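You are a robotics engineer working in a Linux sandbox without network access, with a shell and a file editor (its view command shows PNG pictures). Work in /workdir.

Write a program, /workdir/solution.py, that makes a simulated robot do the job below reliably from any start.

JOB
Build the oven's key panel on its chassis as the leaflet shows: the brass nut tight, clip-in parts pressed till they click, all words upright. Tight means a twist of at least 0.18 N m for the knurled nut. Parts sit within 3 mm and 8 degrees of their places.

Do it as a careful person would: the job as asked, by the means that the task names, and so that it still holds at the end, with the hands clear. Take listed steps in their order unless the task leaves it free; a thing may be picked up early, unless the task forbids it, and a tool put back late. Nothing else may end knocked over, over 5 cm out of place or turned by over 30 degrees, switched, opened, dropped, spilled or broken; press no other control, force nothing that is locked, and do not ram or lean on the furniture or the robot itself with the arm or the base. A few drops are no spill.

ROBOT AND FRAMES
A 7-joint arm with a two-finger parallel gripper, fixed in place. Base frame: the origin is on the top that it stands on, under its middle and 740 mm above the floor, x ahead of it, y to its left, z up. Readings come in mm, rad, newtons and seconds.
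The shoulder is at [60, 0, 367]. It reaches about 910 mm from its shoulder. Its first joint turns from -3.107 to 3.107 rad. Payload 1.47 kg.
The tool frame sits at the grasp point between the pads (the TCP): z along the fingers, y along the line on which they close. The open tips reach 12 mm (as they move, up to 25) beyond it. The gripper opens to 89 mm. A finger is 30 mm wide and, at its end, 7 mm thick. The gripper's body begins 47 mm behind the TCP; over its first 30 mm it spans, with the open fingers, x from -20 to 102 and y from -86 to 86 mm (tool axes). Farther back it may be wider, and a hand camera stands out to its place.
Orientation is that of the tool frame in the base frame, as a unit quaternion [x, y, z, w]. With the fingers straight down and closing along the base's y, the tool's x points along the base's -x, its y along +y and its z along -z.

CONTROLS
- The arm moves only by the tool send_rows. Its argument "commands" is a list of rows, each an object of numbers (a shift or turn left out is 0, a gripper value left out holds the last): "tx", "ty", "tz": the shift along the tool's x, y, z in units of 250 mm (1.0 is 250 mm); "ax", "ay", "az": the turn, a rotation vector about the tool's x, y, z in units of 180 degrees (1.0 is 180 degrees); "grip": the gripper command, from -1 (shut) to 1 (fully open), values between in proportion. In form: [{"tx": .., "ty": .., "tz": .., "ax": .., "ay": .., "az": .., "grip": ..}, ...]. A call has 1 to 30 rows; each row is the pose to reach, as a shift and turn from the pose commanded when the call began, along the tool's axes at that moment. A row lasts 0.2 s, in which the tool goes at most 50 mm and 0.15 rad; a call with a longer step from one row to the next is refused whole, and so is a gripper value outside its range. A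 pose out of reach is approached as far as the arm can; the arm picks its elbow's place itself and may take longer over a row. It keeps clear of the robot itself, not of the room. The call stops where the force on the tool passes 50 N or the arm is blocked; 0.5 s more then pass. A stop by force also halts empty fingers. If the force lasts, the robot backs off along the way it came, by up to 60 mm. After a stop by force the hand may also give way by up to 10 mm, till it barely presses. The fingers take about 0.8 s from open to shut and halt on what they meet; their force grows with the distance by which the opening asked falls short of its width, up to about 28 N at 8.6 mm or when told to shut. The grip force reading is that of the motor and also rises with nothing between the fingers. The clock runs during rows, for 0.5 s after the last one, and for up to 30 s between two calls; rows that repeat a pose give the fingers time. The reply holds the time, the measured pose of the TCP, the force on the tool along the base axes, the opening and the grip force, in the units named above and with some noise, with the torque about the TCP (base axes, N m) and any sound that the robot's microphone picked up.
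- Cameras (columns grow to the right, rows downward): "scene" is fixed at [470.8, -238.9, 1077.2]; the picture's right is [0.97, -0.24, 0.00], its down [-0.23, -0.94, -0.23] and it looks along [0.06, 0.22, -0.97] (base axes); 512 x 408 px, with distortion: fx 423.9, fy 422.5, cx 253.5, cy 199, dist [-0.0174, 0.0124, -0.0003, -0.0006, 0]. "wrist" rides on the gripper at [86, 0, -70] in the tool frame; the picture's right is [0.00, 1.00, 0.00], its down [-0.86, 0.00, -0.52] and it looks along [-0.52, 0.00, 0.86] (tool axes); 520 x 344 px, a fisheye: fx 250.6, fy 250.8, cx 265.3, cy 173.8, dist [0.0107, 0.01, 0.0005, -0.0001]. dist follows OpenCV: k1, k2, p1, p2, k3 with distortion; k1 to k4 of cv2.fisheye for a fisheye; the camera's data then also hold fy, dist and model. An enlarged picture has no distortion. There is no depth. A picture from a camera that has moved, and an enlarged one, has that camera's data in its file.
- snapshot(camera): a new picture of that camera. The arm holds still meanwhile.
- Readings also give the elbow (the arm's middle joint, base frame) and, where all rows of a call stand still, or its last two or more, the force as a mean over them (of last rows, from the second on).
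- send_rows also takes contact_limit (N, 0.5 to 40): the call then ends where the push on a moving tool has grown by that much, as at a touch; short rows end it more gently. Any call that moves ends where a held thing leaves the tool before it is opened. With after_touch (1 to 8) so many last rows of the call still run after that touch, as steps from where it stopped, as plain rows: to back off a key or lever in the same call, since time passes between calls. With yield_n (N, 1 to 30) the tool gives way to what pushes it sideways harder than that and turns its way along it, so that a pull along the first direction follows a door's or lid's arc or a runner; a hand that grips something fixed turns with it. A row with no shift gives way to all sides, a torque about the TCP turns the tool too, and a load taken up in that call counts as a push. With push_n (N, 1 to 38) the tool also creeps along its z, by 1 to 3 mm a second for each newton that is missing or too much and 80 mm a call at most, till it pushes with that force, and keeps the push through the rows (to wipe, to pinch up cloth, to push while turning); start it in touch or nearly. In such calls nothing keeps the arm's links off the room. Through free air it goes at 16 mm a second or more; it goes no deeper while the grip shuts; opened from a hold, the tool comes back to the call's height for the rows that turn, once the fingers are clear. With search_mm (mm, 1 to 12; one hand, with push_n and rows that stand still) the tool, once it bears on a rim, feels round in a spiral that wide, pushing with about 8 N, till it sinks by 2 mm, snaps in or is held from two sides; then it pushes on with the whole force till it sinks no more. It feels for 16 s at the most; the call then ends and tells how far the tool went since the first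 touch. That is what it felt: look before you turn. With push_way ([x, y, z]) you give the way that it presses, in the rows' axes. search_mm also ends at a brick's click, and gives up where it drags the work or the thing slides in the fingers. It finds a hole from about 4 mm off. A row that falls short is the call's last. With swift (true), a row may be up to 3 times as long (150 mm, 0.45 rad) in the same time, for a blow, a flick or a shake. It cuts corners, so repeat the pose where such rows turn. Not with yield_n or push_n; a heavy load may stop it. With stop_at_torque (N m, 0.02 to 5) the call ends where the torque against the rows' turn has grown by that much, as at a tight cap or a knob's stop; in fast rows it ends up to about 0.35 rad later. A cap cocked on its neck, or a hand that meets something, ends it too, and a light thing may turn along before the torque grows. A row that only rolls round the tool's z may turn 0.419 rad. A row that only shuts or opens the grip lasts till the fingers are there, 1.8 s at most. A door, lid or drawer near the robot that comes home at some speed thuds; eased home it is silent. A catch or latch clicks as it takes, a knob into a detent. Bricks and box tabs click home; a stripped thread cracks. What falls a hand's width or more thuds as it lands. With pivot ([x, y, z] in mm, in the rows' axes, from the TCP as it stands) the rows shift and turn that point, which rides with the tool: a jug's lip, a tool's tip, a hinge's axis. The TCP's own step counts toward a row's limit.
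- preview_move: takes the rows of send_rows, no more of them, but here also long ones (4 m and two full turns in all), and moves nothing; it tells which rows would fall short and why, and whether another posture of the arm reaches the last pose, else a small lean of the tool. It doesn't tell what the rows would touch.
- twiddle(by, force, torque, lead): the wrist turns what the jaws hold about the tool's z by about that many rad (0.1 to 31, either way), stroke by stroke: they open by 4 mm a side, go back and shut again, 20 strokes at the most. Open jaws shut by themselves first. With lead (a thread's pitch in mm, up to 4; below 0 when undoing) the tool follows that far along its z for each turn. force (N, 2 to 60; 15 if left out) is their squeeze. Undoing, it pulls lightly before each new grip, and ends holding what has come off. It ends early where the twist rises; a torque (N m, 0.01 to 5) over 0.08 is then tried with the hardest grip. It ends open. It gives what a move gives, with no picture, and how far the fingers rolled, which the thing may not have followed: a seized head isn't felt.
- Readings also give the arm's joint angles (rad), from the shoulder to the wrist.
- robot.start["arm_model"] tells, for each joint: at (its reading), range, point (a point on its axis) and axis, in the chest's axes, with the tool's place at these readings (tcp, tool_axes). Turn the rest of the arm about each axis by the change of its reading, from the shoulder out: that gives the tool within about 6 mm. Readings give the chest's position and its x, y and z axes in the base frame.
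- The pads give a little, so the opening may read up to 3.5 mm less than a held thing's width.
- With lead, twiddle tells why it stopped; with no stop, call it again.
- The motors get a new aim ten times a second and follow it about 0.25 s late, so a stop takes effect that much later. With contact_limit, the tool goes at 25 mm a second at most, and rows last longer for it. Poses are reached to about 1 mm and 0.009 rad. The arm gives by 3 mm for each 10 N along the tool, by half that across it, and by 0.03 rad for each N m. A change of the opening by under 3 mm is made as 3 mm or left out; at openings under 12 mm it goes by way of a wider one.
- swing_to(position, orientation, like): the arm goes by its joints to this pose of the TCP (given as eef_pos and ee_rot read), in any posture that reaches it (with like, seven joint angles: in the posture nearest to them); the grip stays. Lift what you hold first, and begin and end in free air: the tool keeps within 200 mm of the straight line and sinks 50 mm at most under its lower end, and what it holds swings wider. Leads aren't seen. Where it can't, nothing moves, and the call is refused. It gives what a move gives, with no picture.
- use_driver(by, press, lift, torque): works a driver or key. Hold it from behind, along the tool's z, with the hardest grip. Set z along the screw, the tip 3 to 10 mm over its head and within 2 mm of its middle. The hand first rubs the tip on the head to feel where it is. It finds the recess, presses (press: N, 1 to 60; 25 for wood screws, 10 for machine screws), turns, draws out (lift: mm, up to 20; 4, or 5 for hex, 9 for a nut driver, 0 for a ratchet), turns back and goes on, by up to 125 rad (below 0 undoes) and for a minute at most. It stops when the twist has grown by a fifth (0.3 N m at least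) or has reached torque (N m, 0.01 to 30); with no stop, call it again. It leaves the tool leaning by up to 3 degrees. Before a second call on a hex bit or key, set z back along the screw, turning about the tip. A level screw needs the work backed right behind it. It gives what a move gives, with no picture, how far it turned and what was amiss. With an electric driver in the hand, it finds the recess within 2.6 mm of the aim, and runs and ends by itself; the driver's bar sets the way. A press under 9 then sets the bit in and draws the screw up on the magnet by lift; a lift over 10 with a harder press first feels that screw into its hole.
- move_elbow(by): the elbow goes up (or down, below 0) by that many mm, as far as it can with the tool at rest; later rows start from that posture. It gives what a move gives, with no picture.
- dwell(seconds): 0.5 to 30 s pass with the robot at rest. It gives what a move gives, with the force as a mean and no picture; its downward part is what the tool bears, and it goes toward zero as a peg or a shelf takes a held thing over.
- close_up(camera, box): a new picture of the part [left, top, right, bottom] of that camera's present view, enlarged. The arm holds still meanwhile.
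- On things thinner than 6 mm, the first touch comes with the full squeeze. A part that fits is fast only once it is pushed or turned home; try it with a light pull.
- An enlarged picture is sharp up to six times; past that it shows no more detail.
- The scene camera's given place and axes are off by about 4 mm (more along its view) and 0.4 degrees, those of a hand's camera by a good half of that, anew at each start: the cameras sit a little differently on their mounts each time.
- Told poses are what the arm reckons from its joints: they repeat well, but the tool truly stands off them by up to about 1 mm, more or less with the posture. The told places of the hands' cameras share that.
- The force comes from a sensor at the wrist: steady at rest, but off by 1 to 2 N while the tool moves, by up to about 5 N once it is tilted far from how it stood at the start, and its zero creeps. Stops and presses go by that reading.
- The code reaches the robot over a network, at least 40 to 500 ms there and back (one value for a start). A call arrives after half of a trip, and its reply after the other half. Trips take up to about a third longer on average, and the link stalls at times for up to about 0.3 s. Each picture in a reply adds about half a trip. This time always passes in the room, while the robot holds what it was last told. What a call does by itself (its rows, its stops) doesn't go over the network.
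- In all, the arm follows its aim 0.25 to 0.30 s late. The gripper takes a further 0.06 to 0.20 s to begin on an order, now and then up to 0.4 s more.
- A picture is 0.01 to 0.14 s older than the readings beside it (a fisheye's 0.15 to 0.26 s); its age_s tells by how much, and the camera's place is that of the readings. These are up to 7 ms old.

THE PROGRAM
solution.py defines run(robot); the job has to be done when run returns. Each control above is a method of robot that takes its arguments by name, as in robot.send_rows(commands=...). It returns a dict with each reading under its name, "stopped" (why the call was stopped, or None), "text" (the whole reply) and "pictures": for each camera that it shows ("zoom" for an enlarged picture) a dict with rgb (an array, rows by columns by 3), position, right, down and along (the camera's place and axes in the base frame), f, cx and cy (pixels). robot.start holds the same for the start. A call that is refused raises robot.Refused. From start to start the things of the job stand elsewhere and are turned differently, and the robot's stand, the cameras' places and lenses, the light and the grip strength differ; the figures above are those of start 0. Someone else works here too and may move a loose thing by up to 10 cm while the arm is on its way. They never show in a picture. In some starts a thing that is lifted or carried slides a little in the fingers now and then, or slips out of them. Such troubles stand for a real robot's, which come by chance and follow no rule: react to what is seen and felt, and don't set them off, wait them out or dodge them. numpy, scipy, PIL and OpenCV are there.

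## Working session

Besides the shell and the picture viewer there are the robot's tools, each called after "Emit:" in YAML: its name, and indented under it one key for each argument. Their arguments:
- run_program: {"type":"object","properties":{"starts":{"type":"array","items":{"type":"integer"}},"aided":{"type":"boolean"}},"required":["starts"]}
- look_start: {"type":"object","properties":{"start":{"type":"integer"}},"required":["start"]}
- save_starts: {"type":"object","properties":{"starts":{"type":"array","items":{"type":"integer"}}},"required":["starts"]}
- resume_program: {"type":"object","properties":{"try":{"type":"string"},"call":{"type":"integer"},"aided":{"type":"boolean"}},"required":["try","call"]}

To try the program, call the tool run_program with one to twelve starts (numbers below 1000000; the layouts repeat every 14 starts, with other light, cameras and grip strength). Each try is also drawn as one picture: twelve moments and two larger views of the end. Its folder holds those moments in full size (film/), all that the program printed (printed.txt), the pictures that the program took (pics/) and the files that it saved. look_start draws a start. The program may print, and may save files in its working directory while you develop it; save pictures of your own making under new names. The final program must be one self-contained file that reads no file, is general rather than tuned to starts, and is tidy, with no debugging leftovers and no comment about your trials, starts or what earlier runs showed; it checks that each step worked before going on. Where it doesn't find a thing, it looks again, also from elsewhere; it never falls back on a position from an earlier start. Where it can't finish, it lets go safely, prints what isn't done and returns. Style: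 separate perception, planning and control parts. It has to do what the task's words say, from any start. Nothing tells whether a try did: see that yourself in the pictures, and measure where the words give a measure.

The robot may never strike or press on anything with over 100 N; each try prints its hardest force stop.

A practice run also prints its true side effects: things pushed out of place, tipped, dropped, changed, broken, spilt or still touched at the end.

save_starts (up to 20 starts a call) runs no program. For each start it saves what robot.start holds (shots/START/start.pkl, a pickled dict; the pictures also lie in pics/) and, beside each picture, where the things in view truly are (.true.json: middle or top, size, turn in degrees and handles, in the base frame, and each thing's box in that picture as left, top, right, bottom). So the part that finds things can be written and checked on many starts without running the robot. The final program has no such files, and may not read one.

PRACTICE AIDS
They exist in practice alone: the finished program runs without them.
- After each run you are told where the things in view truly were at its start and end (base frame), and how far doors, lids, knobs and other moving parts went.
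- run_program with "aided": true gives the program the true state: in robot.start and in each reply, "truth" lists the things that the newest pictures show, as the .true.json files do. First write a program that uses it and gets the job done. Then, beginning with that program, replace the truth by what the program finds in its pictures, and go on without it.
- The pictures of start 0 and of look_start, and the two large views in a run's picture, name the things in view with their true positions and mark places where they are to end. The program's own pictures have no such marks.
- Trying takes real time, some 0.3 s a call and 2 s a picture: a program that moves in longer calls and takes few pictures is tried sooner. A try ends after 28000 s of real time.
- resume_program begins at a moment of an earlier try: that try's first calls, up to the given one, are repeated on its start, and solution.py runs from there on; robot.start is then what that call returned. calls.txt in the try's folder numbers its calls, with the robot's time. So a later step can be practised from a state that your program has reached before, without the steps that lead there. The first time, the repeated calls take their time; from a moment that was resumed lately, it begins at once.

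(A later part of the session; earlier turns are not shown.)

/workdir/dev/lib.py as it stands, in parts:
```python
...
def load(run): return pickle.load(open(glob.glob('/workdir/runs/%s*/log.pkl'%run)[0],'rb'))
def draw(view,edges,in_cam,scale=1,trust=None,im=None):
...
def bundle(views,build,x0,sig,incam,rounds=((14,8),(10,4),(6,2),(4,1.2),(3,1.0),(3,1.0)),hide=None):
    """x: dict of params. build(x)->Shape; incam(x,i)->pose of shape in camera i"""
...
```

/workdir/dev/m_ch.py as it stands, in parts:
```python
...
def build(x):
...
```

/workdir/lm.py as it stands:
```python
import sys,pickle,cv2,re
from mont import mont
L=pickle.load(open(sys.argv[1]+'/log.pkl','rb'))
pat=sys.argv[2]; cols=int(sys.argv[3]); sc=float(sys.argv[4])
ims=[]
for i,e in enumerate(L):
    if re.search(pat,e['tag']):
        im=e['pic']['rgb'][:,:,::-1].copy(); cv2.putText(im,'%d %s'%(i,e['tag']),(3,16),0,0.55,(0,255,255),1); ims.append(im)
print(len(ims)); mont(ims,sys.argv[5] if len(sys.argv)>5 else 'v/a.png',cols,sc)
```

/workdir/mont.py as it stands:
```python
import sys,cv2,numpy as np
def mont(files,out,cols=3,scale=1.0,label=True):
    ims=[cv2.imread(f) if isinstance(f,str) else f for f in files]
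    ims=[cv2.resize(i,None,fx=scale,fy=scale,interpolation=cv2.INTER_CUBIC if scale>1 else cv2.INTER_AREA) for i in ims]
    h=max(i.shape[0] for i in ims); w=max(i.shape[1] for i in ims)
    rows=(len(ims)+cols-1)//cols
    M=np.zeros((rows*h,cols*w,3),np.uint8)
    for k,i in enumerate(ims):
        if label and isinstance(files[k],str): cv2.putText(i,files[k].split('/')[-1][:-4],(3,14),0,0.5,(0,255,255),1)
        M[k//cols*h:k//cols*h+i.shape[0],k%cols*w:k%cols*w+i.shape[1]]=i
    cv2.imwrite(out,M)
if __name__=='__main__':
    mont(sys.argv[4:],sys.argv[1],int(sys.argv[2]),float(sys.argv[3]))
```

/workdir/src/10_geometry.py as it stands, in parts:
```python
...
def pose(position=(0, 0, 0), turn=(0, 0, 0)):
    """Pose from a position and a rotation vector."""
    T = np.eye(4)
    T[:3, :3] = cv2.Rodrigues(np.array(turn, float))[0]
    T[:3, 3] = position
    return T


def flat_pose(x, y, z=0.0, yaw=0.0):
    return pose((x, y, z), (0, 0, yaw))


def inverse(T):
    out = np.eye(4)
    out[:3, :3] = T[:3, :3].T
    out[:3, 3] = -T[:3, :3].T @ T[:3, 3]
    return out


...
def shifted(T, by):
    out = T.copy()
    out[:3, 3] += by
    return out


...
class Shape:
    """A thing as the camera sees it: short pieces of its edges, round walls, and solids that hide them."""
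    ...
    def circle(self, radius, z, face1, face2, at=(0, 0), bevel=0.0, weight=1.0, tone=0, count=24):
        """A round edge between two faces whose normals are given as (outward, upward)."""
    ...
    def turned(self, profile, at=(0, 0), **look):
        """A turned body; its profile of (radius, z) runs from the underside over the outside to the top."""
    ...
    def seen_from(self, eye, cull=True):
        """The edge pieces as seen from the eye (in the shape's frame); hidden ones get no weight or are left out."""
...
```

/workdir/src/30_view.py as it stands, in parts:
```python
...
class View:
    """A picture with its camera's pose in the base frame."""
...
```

View /workdir/v/a.png

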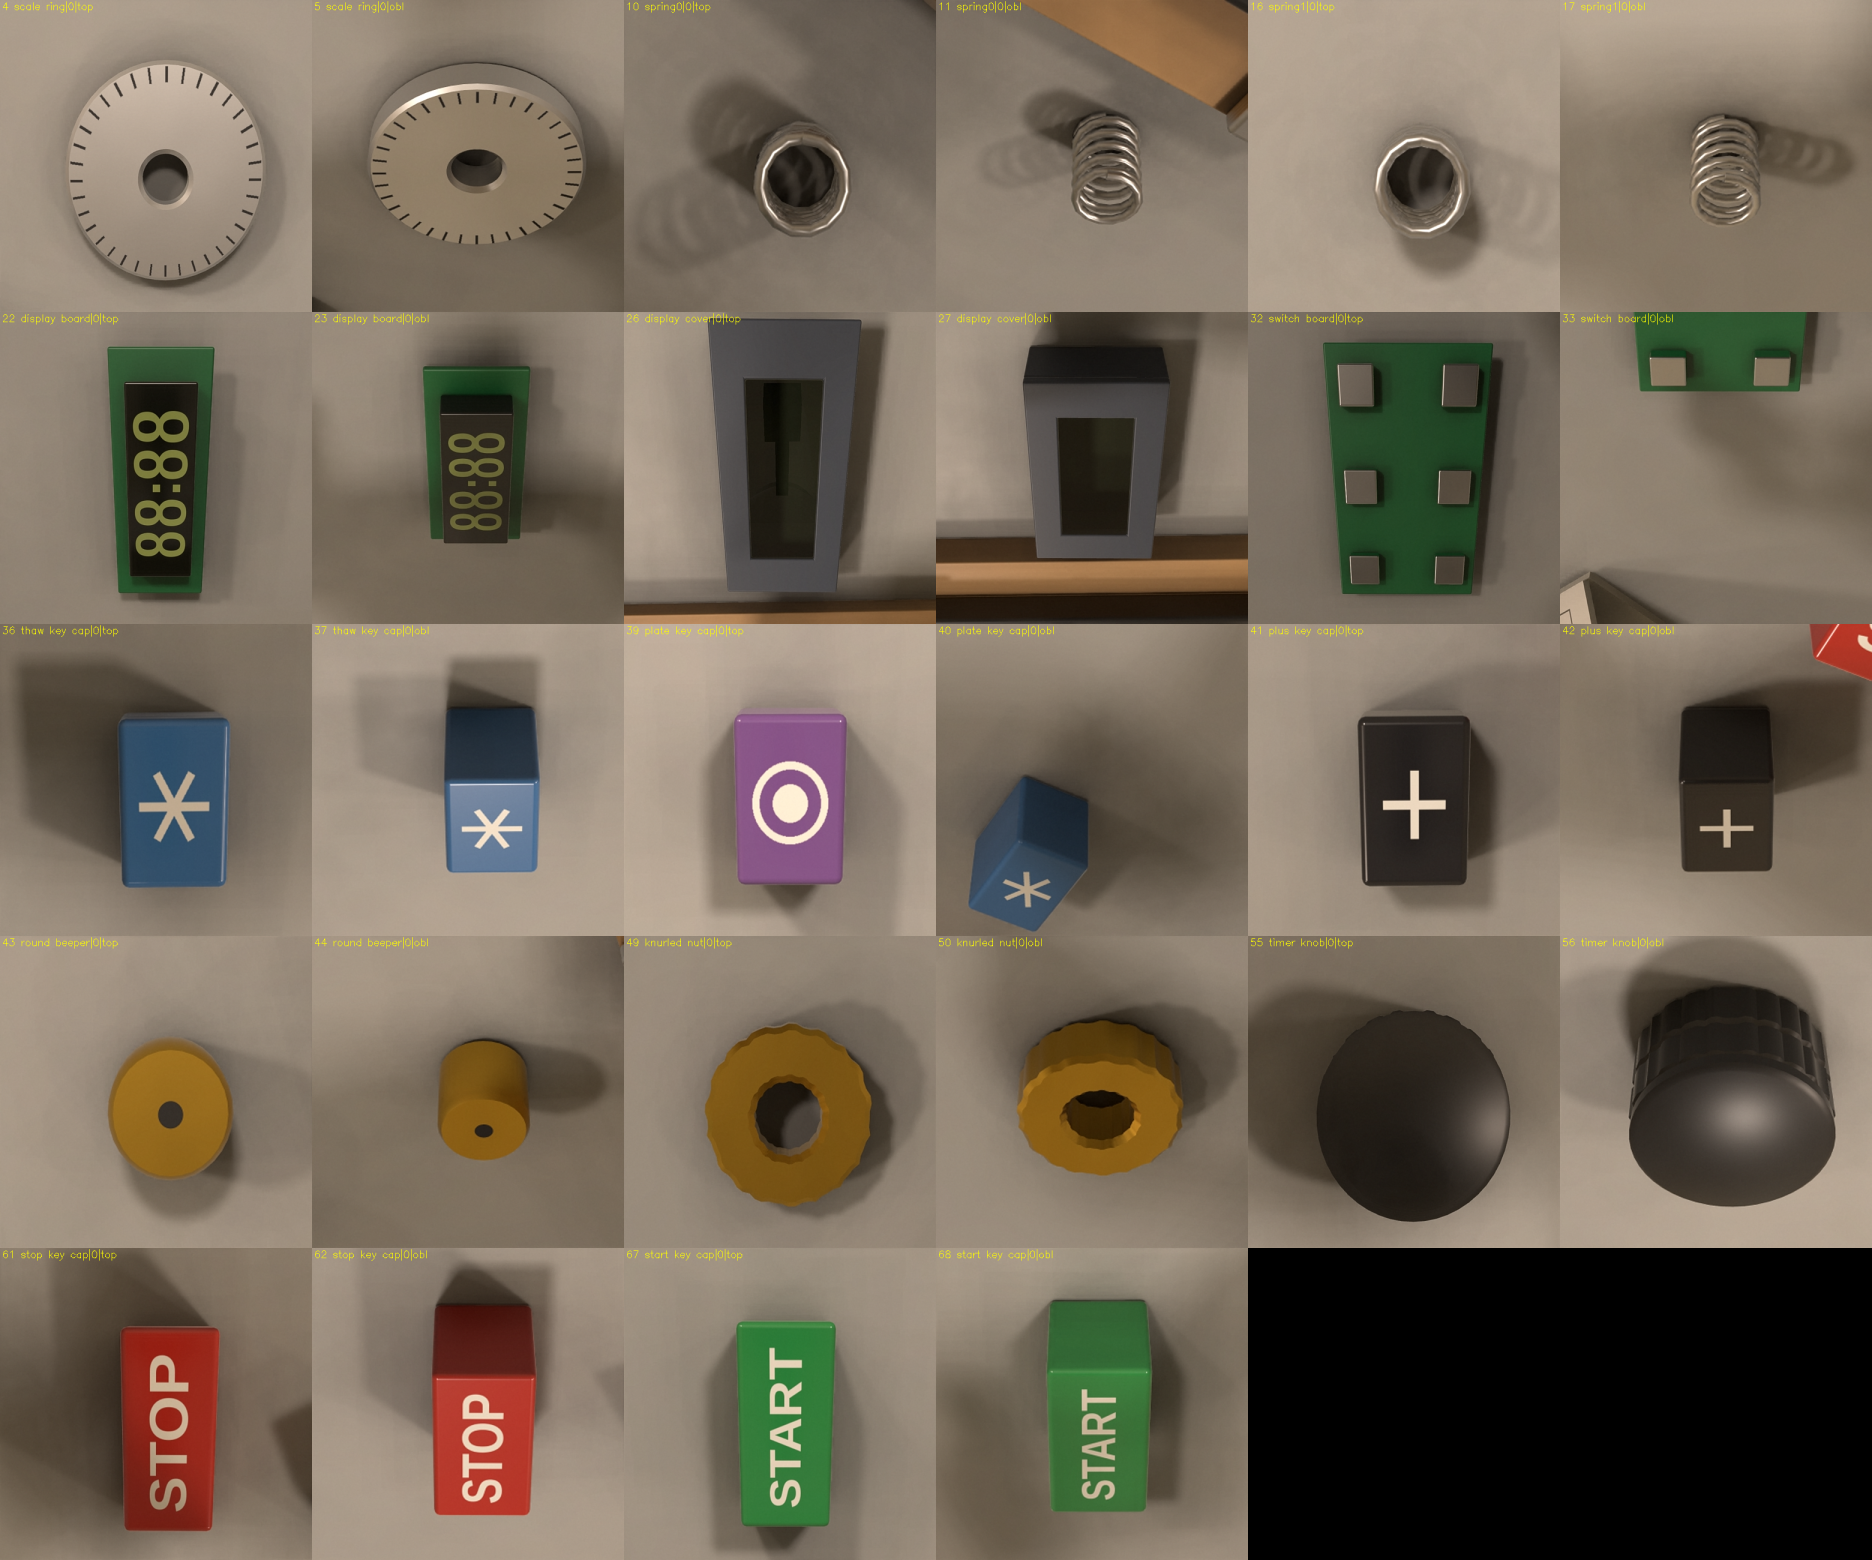

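```bash
cd /workdir && python3 lm.py runs/008_start13 '.' 7 0.5 v/a.png; python3 - <<'E'
import pickle,sys
sys.path.insert(0,'/workdir')
from mont import mont
L=pickle.load(open('runs/006_start4/log.pkl','rb'))
print([(i,e['tag']) for i,e in enumerate(L)])
mont([e['pic']['rgb'][:,:,::-1].copy() for e in L[:12]],'v/b.png',6,0.6)
E
cat dev/e3.py; cat runs/008_start13/printed.txt | cut -c1-200 | head -30
```

```text
25
[(0, 'w'), (1, 'ch|0|95'), (2, 'ch|0|35'), (3, 'ch|0|-30'), (4, 'ch|0|-90'), (5, 'ch|-90|95'), (6, 'ch|-90|35'), (7, 'ch|-90|-30'), (8, 'ch|-90|-90'), (9, 'ch|90|95'), (10, 'ch|90|35'), (11, 'ch|90|-30'), (12, 'ch|90|-90'), (13, 'ch|170|95'), (14, 'ch|170|35'), (15, 'ch|170|-30'), (16, 'ch|170|-90'), (17, 'low|0|95'), (18, 'low|0|35'), (19, 'low|0|-10'), (20, 'low|0|-30'), (21, 'low|0|-70'), (22, 'low|0|-100'), (23, 'low|-90|95'), (24, 'low|-90|35'), (25, 'low|-90|-10'), (26, 'low|-90|-30'), (27, 'low|-90|-70'), (28, 'low|-90|-100')]
def run(robot):
    a=Arm(robot)
    try:
        a.go([450,-50,250],0)
        a.truth['open']=dict(centre=[314,-52,10],size=[54,27,20],yaw=14)
        for name in ['open','switch board','display board','key frame','display cover','timer knob','thaw key cap','round beeper']:
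            t=a.truth[name]; print(t)
            c=np.array(t['centre']); w=t['size'][1]; h=t['size'][2]
            yaw=(t['yaw']+90)%180-90
            if name in ('timer knob','round beeper'): yaw=90
            a.go(np.r_[c[:2],90],yaw); a.move(grip=w+16,hold=3)
            if name=='open': a.zoom('open',c,40)
            z=max(h-10,2)+tip(w)
            a.move(np.r_[c[:2],z],contact_limit=10,step=10)
            a.move(grip=0,hold=3,tag='shut'); a.move(np.r_[c[:2],120]); 
            a.zoom(name+'|hand',a.p-[0,0,z-h/2],max(t['size'][:2])*.5+12)
            j=a.r['joint angles']; p=a.p.copy(); rot=a.R
            S=np.array([800,-40,380.])
            a.go([560,-40,300],0)
            for k,(tl,ro) in enumerate([(60,0),(80,0),(125,0)]):
                a.move(S,down(-10,tl),hold=4)
                if k==0: continue
                a.szoom(name+'|under',S+a.R.apply([0,0,1])*(z-h/2),60)
            a.move([560,-40,300],down(0))
            a.swing(p,rot,j); a.move(np.r_[c[:2],z+10]); a.move(np.r_[c[:2],z+0.5],contact_limit=5,step=5); a.move(grip=w+12,hold=3); a.move(np.r_[c[:2],120])
    finally: a.dump()
swing          t=3.4 p=[449.9, -49.7, 249.4] err=[-0.1  0.3 -0.6] rerr=[-0.1  0.  -0.3] F=[-0.1, -0.2, 0.0] T=[0.02, -0.02, 0.0] o=88.7 g=0.1 None []
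{'centre': [314, -52, 10], 'size': [54, 27, 20], 'yaw': 14}
swing          t=5.0 p=[314.3, -51.9, 90.2] err=[0.3 0.1 0.2] rerr=[-0.2 -0.  -0.2] F=[0.0, 0.2, -0.5] T=[-0.04, 0.01, 0.01] o=88.7 g=0.1 None []
move           t=7.0 p=[314.2, -51.7, 89.9] err=[ 0.2  0.3 -0.1] rerr=[-0.2  0.1 -0.2] F=[0.2, 0.0, 0.0] T=[-0.01, 0.03, 0.0] o=43.1 g=0.0 None ['mean force: [0.15, 0.08, -0.1]']
move           t=10.0 p=[313.8, -51.7, 34.9] err=[-0.2  0.3  0.1] rerr=[-0.2  0.1 -0.2] F=[0.0, 0.0, 0.1] T=[0.0, 0.01, 0.0] o=43.1 g=0.0 None []
shut           t=11.8 p=[314.0, -51.7, 34.9] err=[0.  0.3 0.1] rerr=[-0.2  0.1 -0.2] F=[-0.1, -0.1, 0.2] T=[0.01, -0.01, 0.0] o=0.0 g=22.5 None ['mean force: [-0.03, -0.16, 0.14]']
move           t=12.8 p=[313.6, -52.5, 119.9] err=[-0.4 -0.5 -0.1] rerr=[-0.2 -0.1 -0.2] F=[0.1, -0.2, 0.0] T=[0.03, 0.0, 0.0] o=0.0 g=22.4 None []
swing          t=15.0 p=[560.1, -39.4, 300.0] err=[0.1 0.6 0. ] rerr=[-0.2  0.  -0.1] F=[0.0, -0.1, -0.1] T=[0.02, 0.01, 0.0] o=0.0 g=22.7 None []
move           t=18.0 p=[799.8, -40.1, 379.9] err=[-0.2 -0.1 -0.1] rerr=[-0.1  0.2  0. ] F=[0.0, 0.0, -0.3] T=[-0.02, 0.01, -0.01] o=0.0 g=22.2 None ['mean force: [0.15, -0.13, 0.12]']
move           t=20.0 p=[800.1, -40.2, 380.2] err=[ 0.1 -0.2  0.2] rerr=[ 0.1 -0.1  0.1] F=[0.0, -0.1, -0.1] T=[-0.01, 0.04, 0.01] o=0.0 g=22.6 None ['mean force: [-0.05, -0.12, 0.15]']
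move           t=22.8 p=[799.6, -39.9, 379.5] err=[-0.4  0.1 -0.5] rerr=[-0.3  0.   0.2] F=[-0.1, 0.2, -0.2] T=[0.04, 0.05, -0.03] o=0.0 g=22.7 None ['mean force: [-0.06, 0.06, -0.07]']
move           t=27.1 p=[559.3, -39.6, 299.5] err=[-0.7  0.4 -0.5] rerr=[-0.1  0.   0.2] F=[-0.2, 0.2, 0.0] T=[-0.01, -0.02, -0.01] o=0.0 g=22.4 None []
swing          t=29.1 p=[313.4, -52.1, 120.3] err=[-0.6 -0.1  0.3] rerr=[ 0.1  0.1 -0.2] F=[-0.2, 0.0, 0.1] T=[0.0, -0.02, -0.01] o=0.0 g=23.2 None []
move           t=30.1 p=[314.1, -52.2, 45.1] err=[ 0.1 -0.2  0.3] rerr=[ 0.1  0.4 -0.2] F=[0.2, -0.1, 0.1] T=[0.01, 0.02, 0.0] o=0.0 g=22.9 None []
move           t=31.2 p=[313.9, -52.4, 35.1] err=[-0.1 -0.4 -0.2] rerr=[ 0.1  0.2 -0.2] F=[0.0, -0.1, 0.2] T=[0.01, 0.0, 0.0] o=0.0 g=22.7 None []
move           t=33.2 p=[314.0, -52.4, 35.1] err=[ 0.  -0.4 -0.2] rerr=[ 0.1  0.2 -0.2] F=[-0.1, 0.1, 0.1] T=[-0.01, -0.01, 0.0] o=38.8 g=0.0 None ['mean force: [-0.06, 0.0, 0.14]']
move           t=34.4 p=[313.8, -51.9, 120.1] err=[-0.2  0.1  0.1] rerr=[-0.1 -0.1 -0.1] F=[-0.3, -0.1, -0.2] T=[0.02, -0.02, -0.01] o=38.8 g=0.0 None []
{'name': 'switch board', 'centre': [516.0, -122.0, 6.0], 'size': [72.0, 47.0, 12.0], 'yaw': -152.0, 'tilt': 0, 'foot_top_z': [0.0, 12.0]}
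swing          t=36.0 p=[516.3, -122.3, 89.9] err=[ 0.3 -0.3 -0.1] rerr=[-0.2  0.3 -0.2] F=[-0.1, -0.1, -0.1] T=[0.0, -0.04, 0.0] o=38.8 g=0.1 None []
move           t=37.9 p=[516.3, -122.0, 90.2] err=[0.3 0.  0.2] rerr=[-0.2  0.2 -0.2] F=[-0.4, -0.1, -0.3] T=[0.0, -0.06, -0.01] o=62.9 g=0.0 None ['mean force: [-0.36, -0.04, -0.14]']
move           t=41.1 p=[516.2, -121.7, 24.8] err=[ 0.2  0.3 -0.2] rerr=[-0.2  0.2 -0.2] F=[-0.2, -0.1, -0.1] T=[0.01, -0.03, -0.01] o=62.9 g=0.1 None []
shut           t=42.9 p=[516.3, -121.7, 24.9] err=[ 0.3  0.3 -0.1] rerr=[-0.2  0.2 -0.2] F=[-0.2, 0.0, 0.0] T=[0.01, -0.02, -0.01] o=46.7 g=27.4 None ['mean force: [-0.15, 0.01, 0.0]']
move           t=44.3 p=[515.5, -122.4, 120.4] err=[-0.5 -0.4  0.4] rerr=[-0.1  0.1 -0.3] F=[-0.3, -0.1, -0.1] T=[0.02, -0.05, -0.01] o=46.7 g=27.2 None []
swing          t=45.9 p=[559.8, -39.8, 300.0] err=[-0.2  0.2  0. ] rerr=[-0.2 -0.1  0.2] F=[0.0, 0.1, -0.3] T=[-0.02, 0.0, -0.01] o=46.7 g=28.1 None []
move           t=48.9 p=[800.0, -40.0, 380.5] err=[0.  0.  0.5] rerr=[ 0.2  0.  -0.1] F=[-0.2, -0.2, -0.4] T=[0.0, 0.0, 0.02] o=46.7 g=27.7 None ['mean force: [0.12, -0.19, 0.0]']
move           t=51.0 p=[800.4, -39.8, 380.0] err=[0.4 0.2 0. ] rerr=[-0.1  0.2 -0.2] F=[-0.1, 0.0, -0.2] T=[0.0, 0.05, -0.02] o=46.7 g=27.8 None ['mean force: [-0.17, -0.13, 0.01]']
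move           t=53.7 p=[799.9, -39.9, 379.5] err=[-0.1  0.1 -0.5] rerr=[ 0.2 -0.3  0.2] F=[0.1, -0.2, -0.5] T=[0.0, 0.02, 0.01] o=46.7 g=27.5 None ['mean force: [0.05, -0.15, -0.28]']
move           t=58.0 p=[559.0, -40.2, 300.8] err=[-1.  -0.2  0.8] rerr=[-0.1 -0.1 -0.1] F=[-0.2, -0.2, 0.1] T=[0.03, -0.03, 0.0] o=46.7 g=27.6 None []
swing          t=59.5 p=[515.6, -121.6, 119.8] err=[-0.4  0.4 -0.2] rerr=[ 0.2  0.2 -0.2] F=[0.0, 0.1, -0.1] T=[-0.01, 0.01, -0.01] o=46.7 g=27.8 None []
move           t=60.5 p=[516.5, -122.8, 35.1] err=[ 0.5 -0.8  0.1] rerr=[ 0.1  0.1 -0.2] F=[0.1, -0.3, -0.2] T=[0.03, 0.02, 0.01] o=46.7 g=28.0 None []
```

View /workdir/v/a.png

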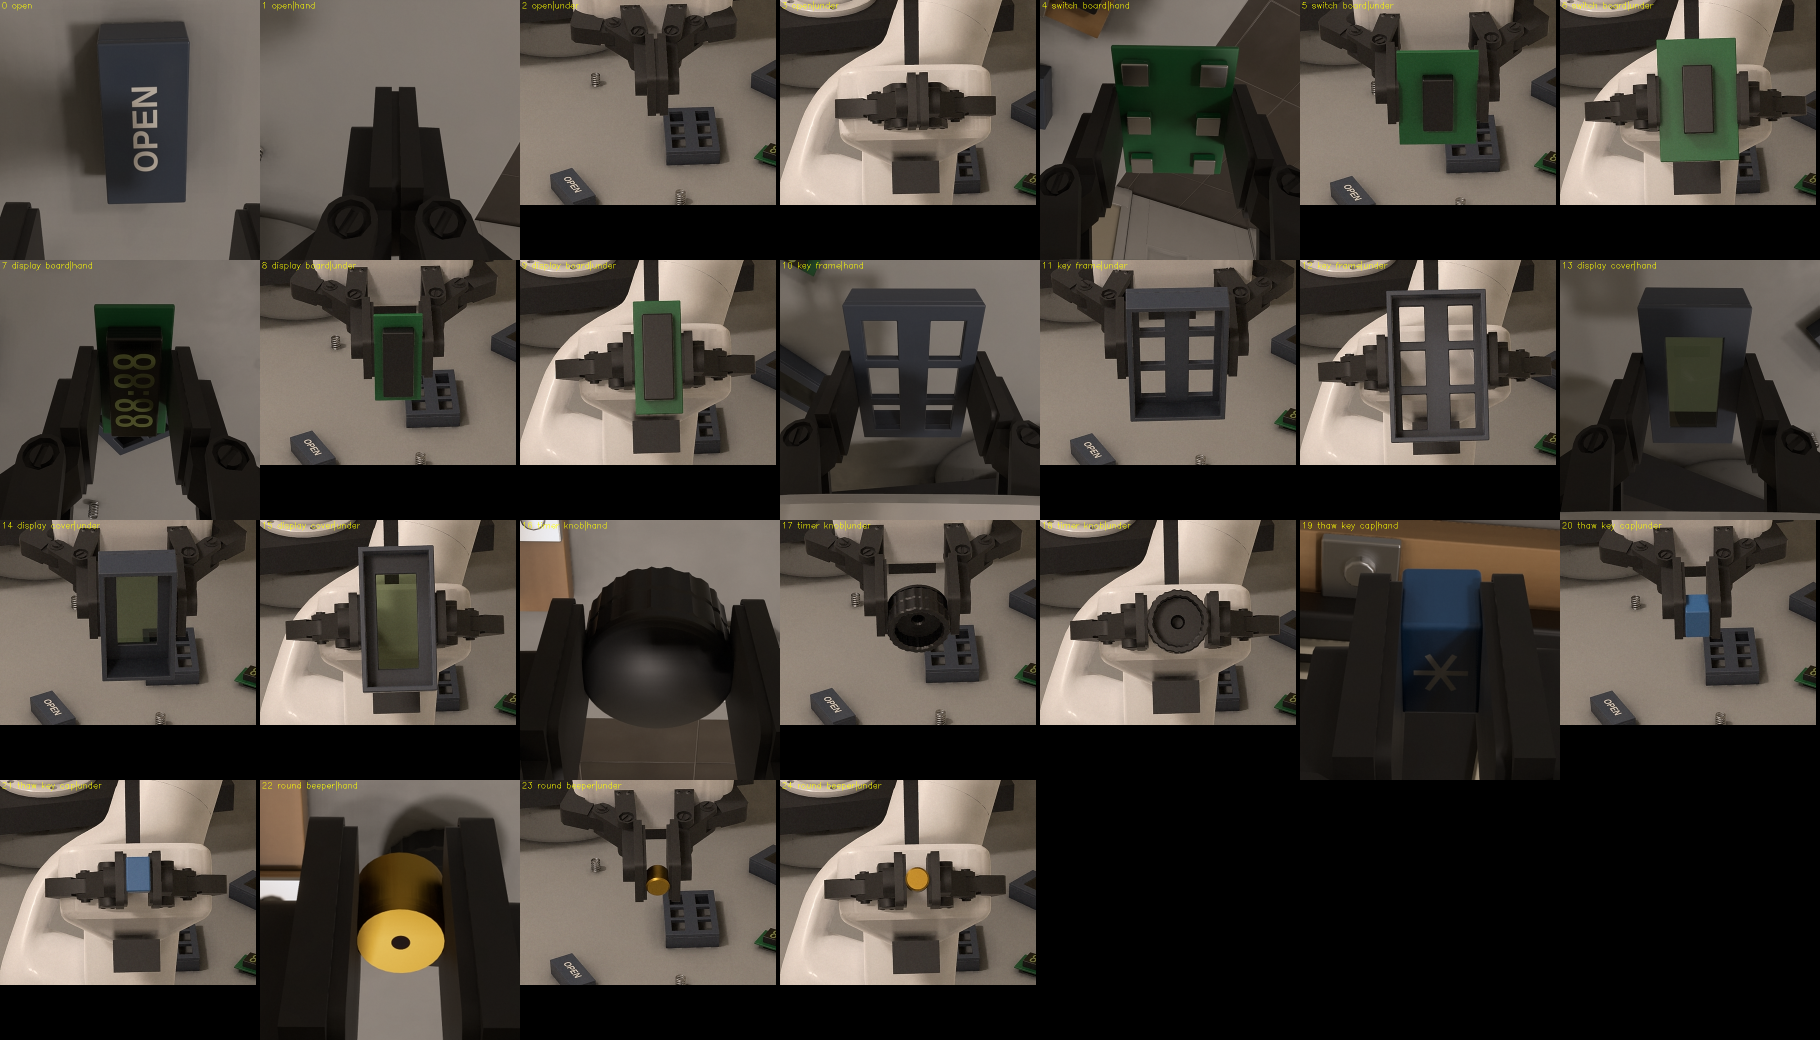

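View /workdir/v/b.png

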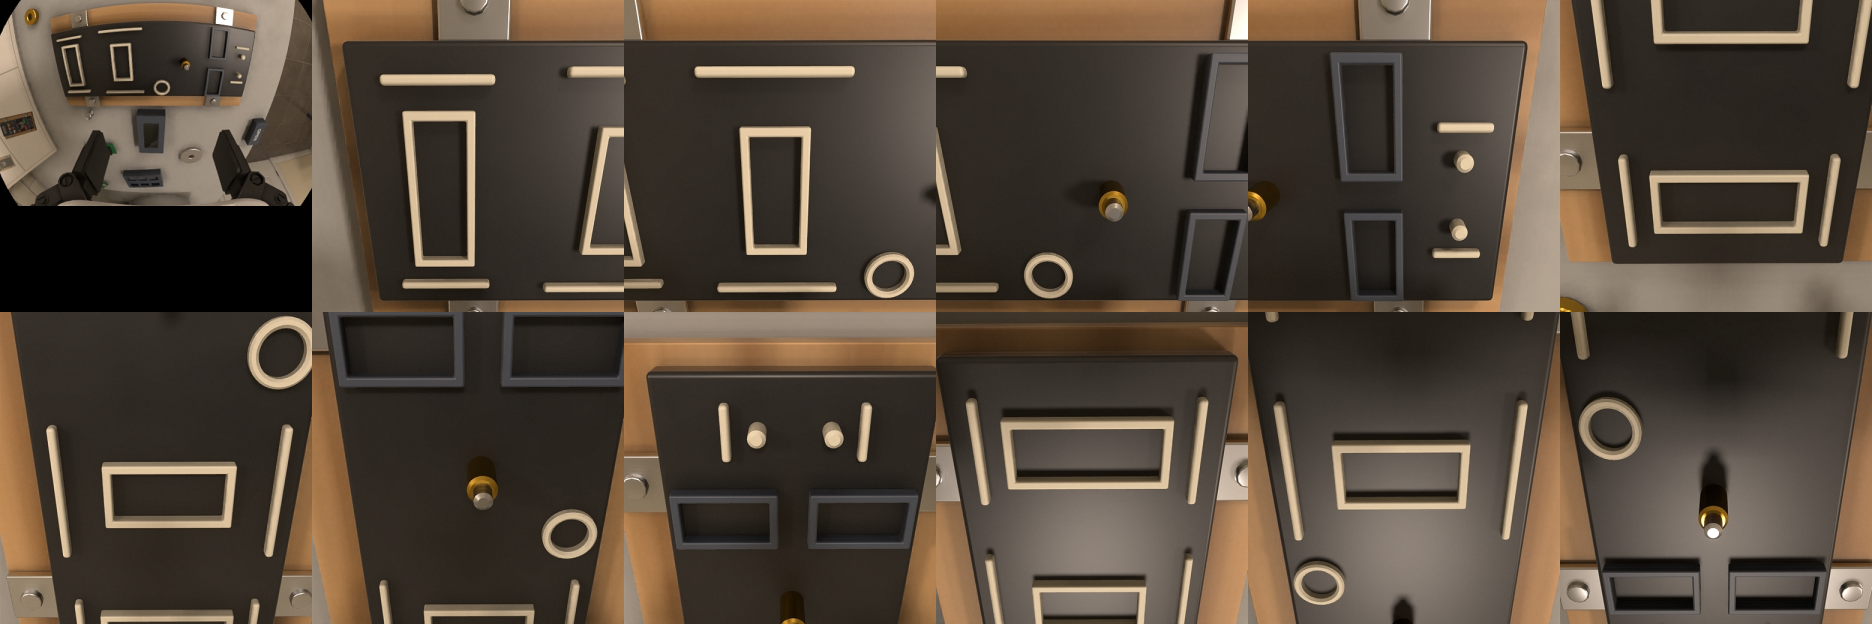

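```bash
cd /workdir && cat > dev/m_p.py <<'E'
exec(open('/workdir/dev/lib.py').read())
C=pose([-1.55,-1.56,-0.1],np.radians([-0.21,-0.04,0.25]))
L=load('005')
def truth(name):
    for e in L:
        for t in e['truth'] or []:
            if t['name']==name: return t
def fit(name,build,x0,idx,tr=None):
    t=tr or truth(name); V=[View(L[i]['pic'],C) for i in idx]
    x=dict(x0,_x=t['centre'][0],_y=t['centre'][1],_a=t['yaw'],_z=0); sig={'*':1.5,'_z':.3}
    for i in range(len(V)):
        for k in 'xyz': x['_v%d%s'%(i,k)]=0; sig['_v%d%s'%(i,k)]=.2
    incam=lambda x,i: inverse(shifted(V[i].pose,[x['_v%d%s'%(i,k)] for k in 'xyz']))@flat_pose(x['_x'],x['_y'],x['_z'],np.radians(x['_a']))
    import io,contextlib
    with contextlib.redirect_stdout(io.StringIO()) as o:
        sh=build(x0)
        g,_=bundle(V,lambda x:sh,{k:v for k,v in x.items() if k[0]=='_'},sig,incam,rounds=((20,10),(14,6)))
        x.update(g)
        x,sd=bundle(V,build,x,sig,incam,rounds=((12,5),(8,3),(6,2),(4,1.2),(3,1.0)))
    print(name,o.getvalue().split('\n')[-2],t['centre'],t['yaw'],{k:'%.2f~%.1f'%(v,sd[k]) for k,v in x.items() if not k.startswith('_v')})
    sh=build(x); return [draw(V[i],sh.seen_from(inverse(incam(x,i))[:3,3]),incam(x,i)) for i in range(min(2,len(V)))]
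ims=[]
def ring(x):
    r,ri,h,c,ci=x['r'],x['ri'],x['h'],x['c'],x['ci']
    s=Shape().turned([(ri,0),(r,0),(r,h-c),(r-c,h),(ri+ci,h),(ri,h-ci),(ri,0),(ri+1,0)]); s.posts.pop(); return s
ims+=fit('scale ring',ring,dict(r=23,ri=5.3,h=8,c=1,ci=1),range(4,10))
ims+=fit('knurled nut',ring,dict(r=12.7,ri=5.2,h=9,c=.6,ci=1),range(49,55))
def bee(x):
    r,h,c=x['r'],x['h'],x['c']
    return Shape().turned([(0,0),(r-c,0),(r,c),(r,h-c),(r-c,h),(0,h)]).circle(x['d'],h,(0,1),(0,1))
ims+=fit('round beeper',bee,dict(r=7,h=13,c=.8,d=1.5),range(43,49))
def knob(x):
    r,h,c=x['r'],x['h'],x['c']
    return Shape().turned([(0,0),(x['r0'],0),(x['r0'],h-c-3),(r,h-c-2.9),(r,h-c),(r-c,h),(0,h)])
ims+=fit('timer knob',knob,dict(r=18,r0=18.2,h=20,c=1),range(55,61))
bx=lambda x: Shape().box((x['l'],x['w']),0,x['h'],bevel=x['b'])
ims+=fit('stop key cap',bx,dict(l=32,w=16,h=17,b=.8),range(61,67))
ims+=fit('start key cap',bx,dict(l=32,w=16,h=17,b=.8),range(67,73))
ims+=fit('thaw key cap',bx,dict(l=20,w=14,h=16,b=.8),range(36,39))
def cover(x): return bx(x).rim((x['wl'],x['ww']),x['h'],1,inward=True)
ims+=fit('display cover',cover,dict(l=84,w=44,h=20,b=.5,wl=54,ww=24),range(26,32))
def disp(x): return Shape().box((x['l'],x['w']),x['z0'],x['z1'],bevel=.3).box((x['dl'],x['dw']),x['z1'],x['h'],bevel=.3).box((50,18),0,x['z0'],bevel=.3)
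ims+=fit('display board',disp,dict(l=66,w=28,z0=7,z1=9,dl=50,dw=18,h=16),range(22,26))
def sw(x):
    s=Shape().box((x['l'],x['w']),x['z0'],x['z1'],bevel=.3).box((40,18),0,x['z0'],bevel=.3)
    for i in (-1,0,1):
        for j in (-1,1): s.box((x['s'],x['s']),x['z1'],x['h'],(i*x['px'],j*x['py']),bevel=.3,step=4.9)
    return s
ims+=fit('switch board',sw,dict(l=72,w=47,z0=7,z1=9,h=12,s=9,px=26,py=14),(32,33))
def frame(x):
    s=bx(x)
    for i in (-1,0,1):
        for j in (-1,1): s.rim((x['wl'],x['ww']),x['h'],1,(i*x['px'],j*x['py']),inward=True,bevel=.3,step=4.9)
    return s
ims+=fit('key frame',frame,dict(l=88,w=58,h=18,b=.5,wl=20.6,ww=14.6,px=26,py=14),(34,35))
mont(ims,'v/a.png',6,.62)
E
python3 dev/m_p.py
```

```text
scale ring reach 3 rms 0.20 inl 0.80 [305.0, -63.0, 4.0] -76.0 {'r': '23.13~0.0', 'ri': '5.38~0.0', 'h': '7.14~0.0', 'c': '0.82~0.0', 'ci': '1.02~0.0', '_x': '304.66~0.1', '_y': '-63.08~0.1', '_a': '-76.00~1.5', '_z': '0.37~0.2'}
knurled nut reach 3 rms 0.45 inl 0.48 [583.0, 196.0, 5.0] -146.0 {'r': '12.63~0.0', 'ri': '5.26~0.0', 'h': '8.09~0.0', 'c': '0.80~0.0', 'ci': '0.99~0.0', '_x': '583.13~0.1', '_y': '195.79~0.1', '_a': '-146.00~1.5', '_z': '1.80~0.2'}
round beeper reach 3 rms 0.37 inl 0.63 [599.0, -62.0, 7.0] -109.0 {'r': '6.93~0.0', 'h': '12.76~0.0', 'c': '0.56~0.0', 'd': '1.38~0.0', '_x': '598.37~0.1', '_y': '-62.08~0.1', '_a': '-109.00~1.5', '_z': '1.07~0.2'}
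timer knob reach 3 rms 0.33 inl 0.71 [680.0, -38.0, 11.0] 68.0 {'r': '17.96~0.0', 'r0': '18.26~0.0', 'h': '19.01~0.0', 'c': '0.00~0.0', '_x': '679.44~0.1', '_y': '-37.85~0.1', '_a': '68.00~1.5', '_z': '2.92~0.2'}
stop key cap reach 3 rms 0.32 inl 0.76 [629.0, -150.0, 9.0] 104.0 {'l': '31.75~0.0', 'w': '15.91~0.0', 'h': '16.58~0.1', 'b': '0.13~0.1', '_x': '629.00~0.1', '_y': '-150.31~0.1', '_a': '103.49~0.0', '_z': '0.38~0.2'}
start key cap reach 3 rms 0.26 inl 0.83 [644.0, 117.0, 9.0] -60.0 {'l': '31.87~0.0', 'w': '15.92~0.0', 'h': '16.67~0.1', 'b': '0.27~0.1', '_x': '644.36~0.1', '_y': '117.29~0.1', '_a': '-60.27~0.0', '_z': '0.77~0.2'}
thaw key cap reach 3 rms 0.26 inl 0.81 [771.0, 2.0, 8.0] 77.0 {'l': '19.75~0.0', 'w': '13.86~0.0', 'h': '16.06~0.1', 'b': '0.34~0.1', '_x': '771.15~0.1', '_y': '1.90~0.1', '_a': '77.33~0.1', '_z': '-0.47~0.2'}
display cover reach 3 rms 0.31 inl 0.77 [375.0, 16.0, 10.0] 179.0 {'l': '83.97~0.1', 'w': '43.77~0.1', 'h': '19.78~0.1', 'b': '0.32~0.1', 'wl': '56.52~0.1', 'ww': '24.44~0.0', '_x': '374.52~0.1', '_y': '15.61~0.1', '_a': '178.52~0.0', '_z': '0.42~0.2'}Traceback (most recent call last):
  File "/workdir/dev/m_p.py", line 43, in <module>
    ims+=fit('display board',disp,dict(l=66,w=28,z0=7,z1=9,dl=50,dw=18,h=16),range(22,26))
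         ~~~^^^^^^^^^^^^^^^^^^^^^^^^^^^^^^^^^^^^^^^^^^^^^^^^^^^^^^^^^^^^^^^^^^^^^^^^^^^^^^
  File "/workdir/dev/m_p.py", line 19, in fit
    x,sd=bundle(V,build,x,sig,incam,rounds=((12,5),(8,3),(6,2),(4,1.2),(3,1.0)))
         ~~~~~~^^^^^^^^^^^^^^^^^^^^^^^^^^^^^^^^^^^^^^^^^^^^^^^^^^^^^^^^^^^^^^^^^
  File "<string>", line 35, in bundle
  File "<string>", line 30, in miss
IndexError: boolean index did not match indexed array along axis 0; size of axis is 240 but size of corresponding boolean axis is 236
```

View /workdir/v/a.png

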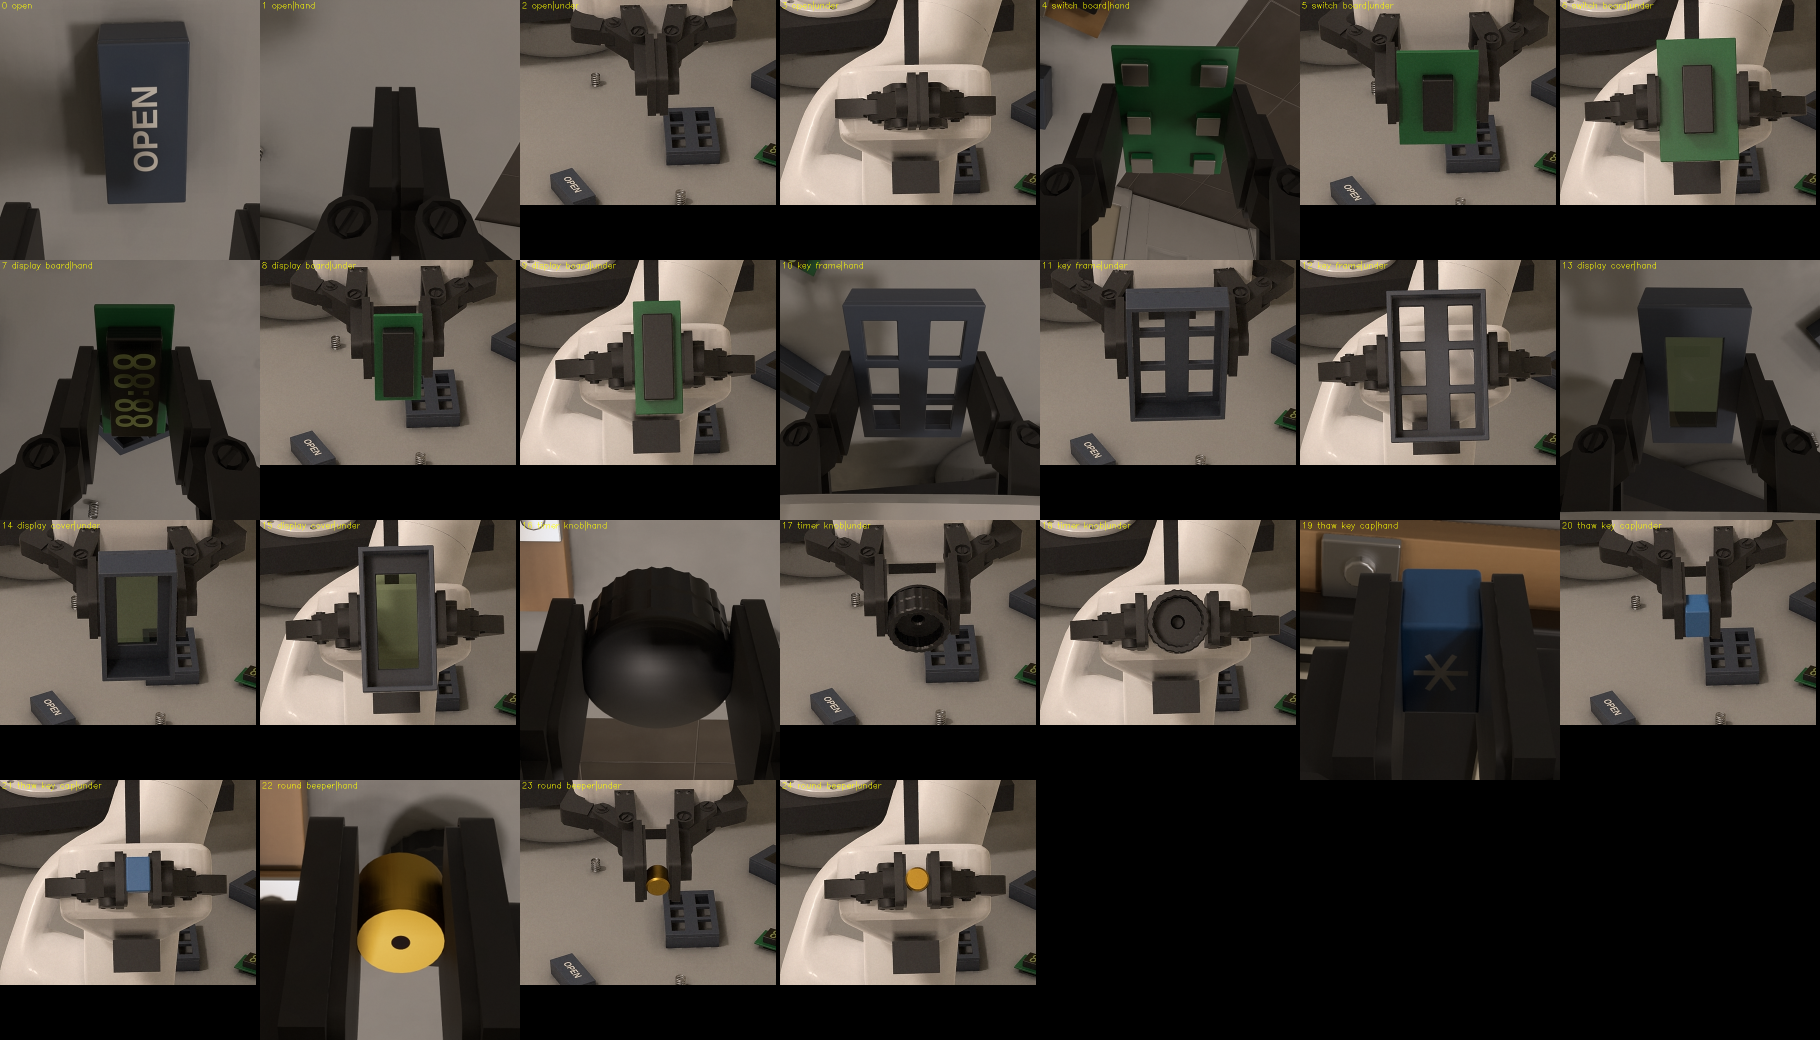

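```bash
cd /workdir && sed -i 's/l=66,w=28,z0=7,z1=9,dl=50,dw=18,h=16/l=66.1,w=28,z0=6.1,z1=9,dl=50.1,dw=18.1,h=16/; s/l=72,w=47,z0=7,z1=9,h=12,s=9,px=26/l=72,w=47,z0=6.1,z1=9,h=12,s=9,px=26/; s/l=88,w=58,h=18,b=.5/l=88,w=58.1,h=18.1,b=.5/' dev/m_p.py && python3 dev/m_p.py | tail -3
```

```text
display board reach 3 rms 0.25 inl 0.86 [323.0, 122.0, 8.0] -83.0 {'l': '66.08~0.1', 'w': '28.00~0.0', 'z0': '6.85~0.4', 'z1': '8.46~0.4', 'dl': '49.52~0.1', 'dw': '18.77~0.0', 'h': '16.74~0.4', '_x': '322.65~0.1', '_y': '121.83~0.1', '_a': '-83.29~0.0', '_z': '-0.29~0.3'}
switch board reach 3 rms 0.30 inl 0.77 [177.0, 184.0, 6.0] -130.0 {'l': '71.76~0.3', 'w': '46.83~0.2', 'z0': '6.10~1.5', 'z1': '8.93~0.6', 'h': '13.41~0.6', 's': '9.87~0.1', 'px': '25.57~0.1', 'py': '14.40~0.1', '_x': '177.16~0.2', '_y': '183.53~0.2', '_a': '-130.59~0.0', '_z': '-0.08~0.3'}
key frame reach 3 rms 0.25 inl 0.84 [220.0, 39.0, 9.0] 97.0 {'l': '88.79~0.4', 'w': '58.71~0.3', 'h': '17.88~0.7', 'b': '1.62~0.1', 'wl': '21.26~0.1', 'ww': '15.11~0.1', 'px': '26.33~0.1', 'py': '14.49~0.1', '_x': '219.43~0.2', '_y': '39.63~0.1', '_a': '97.32~0.0', '_z': '-0.04~0.3'}
```

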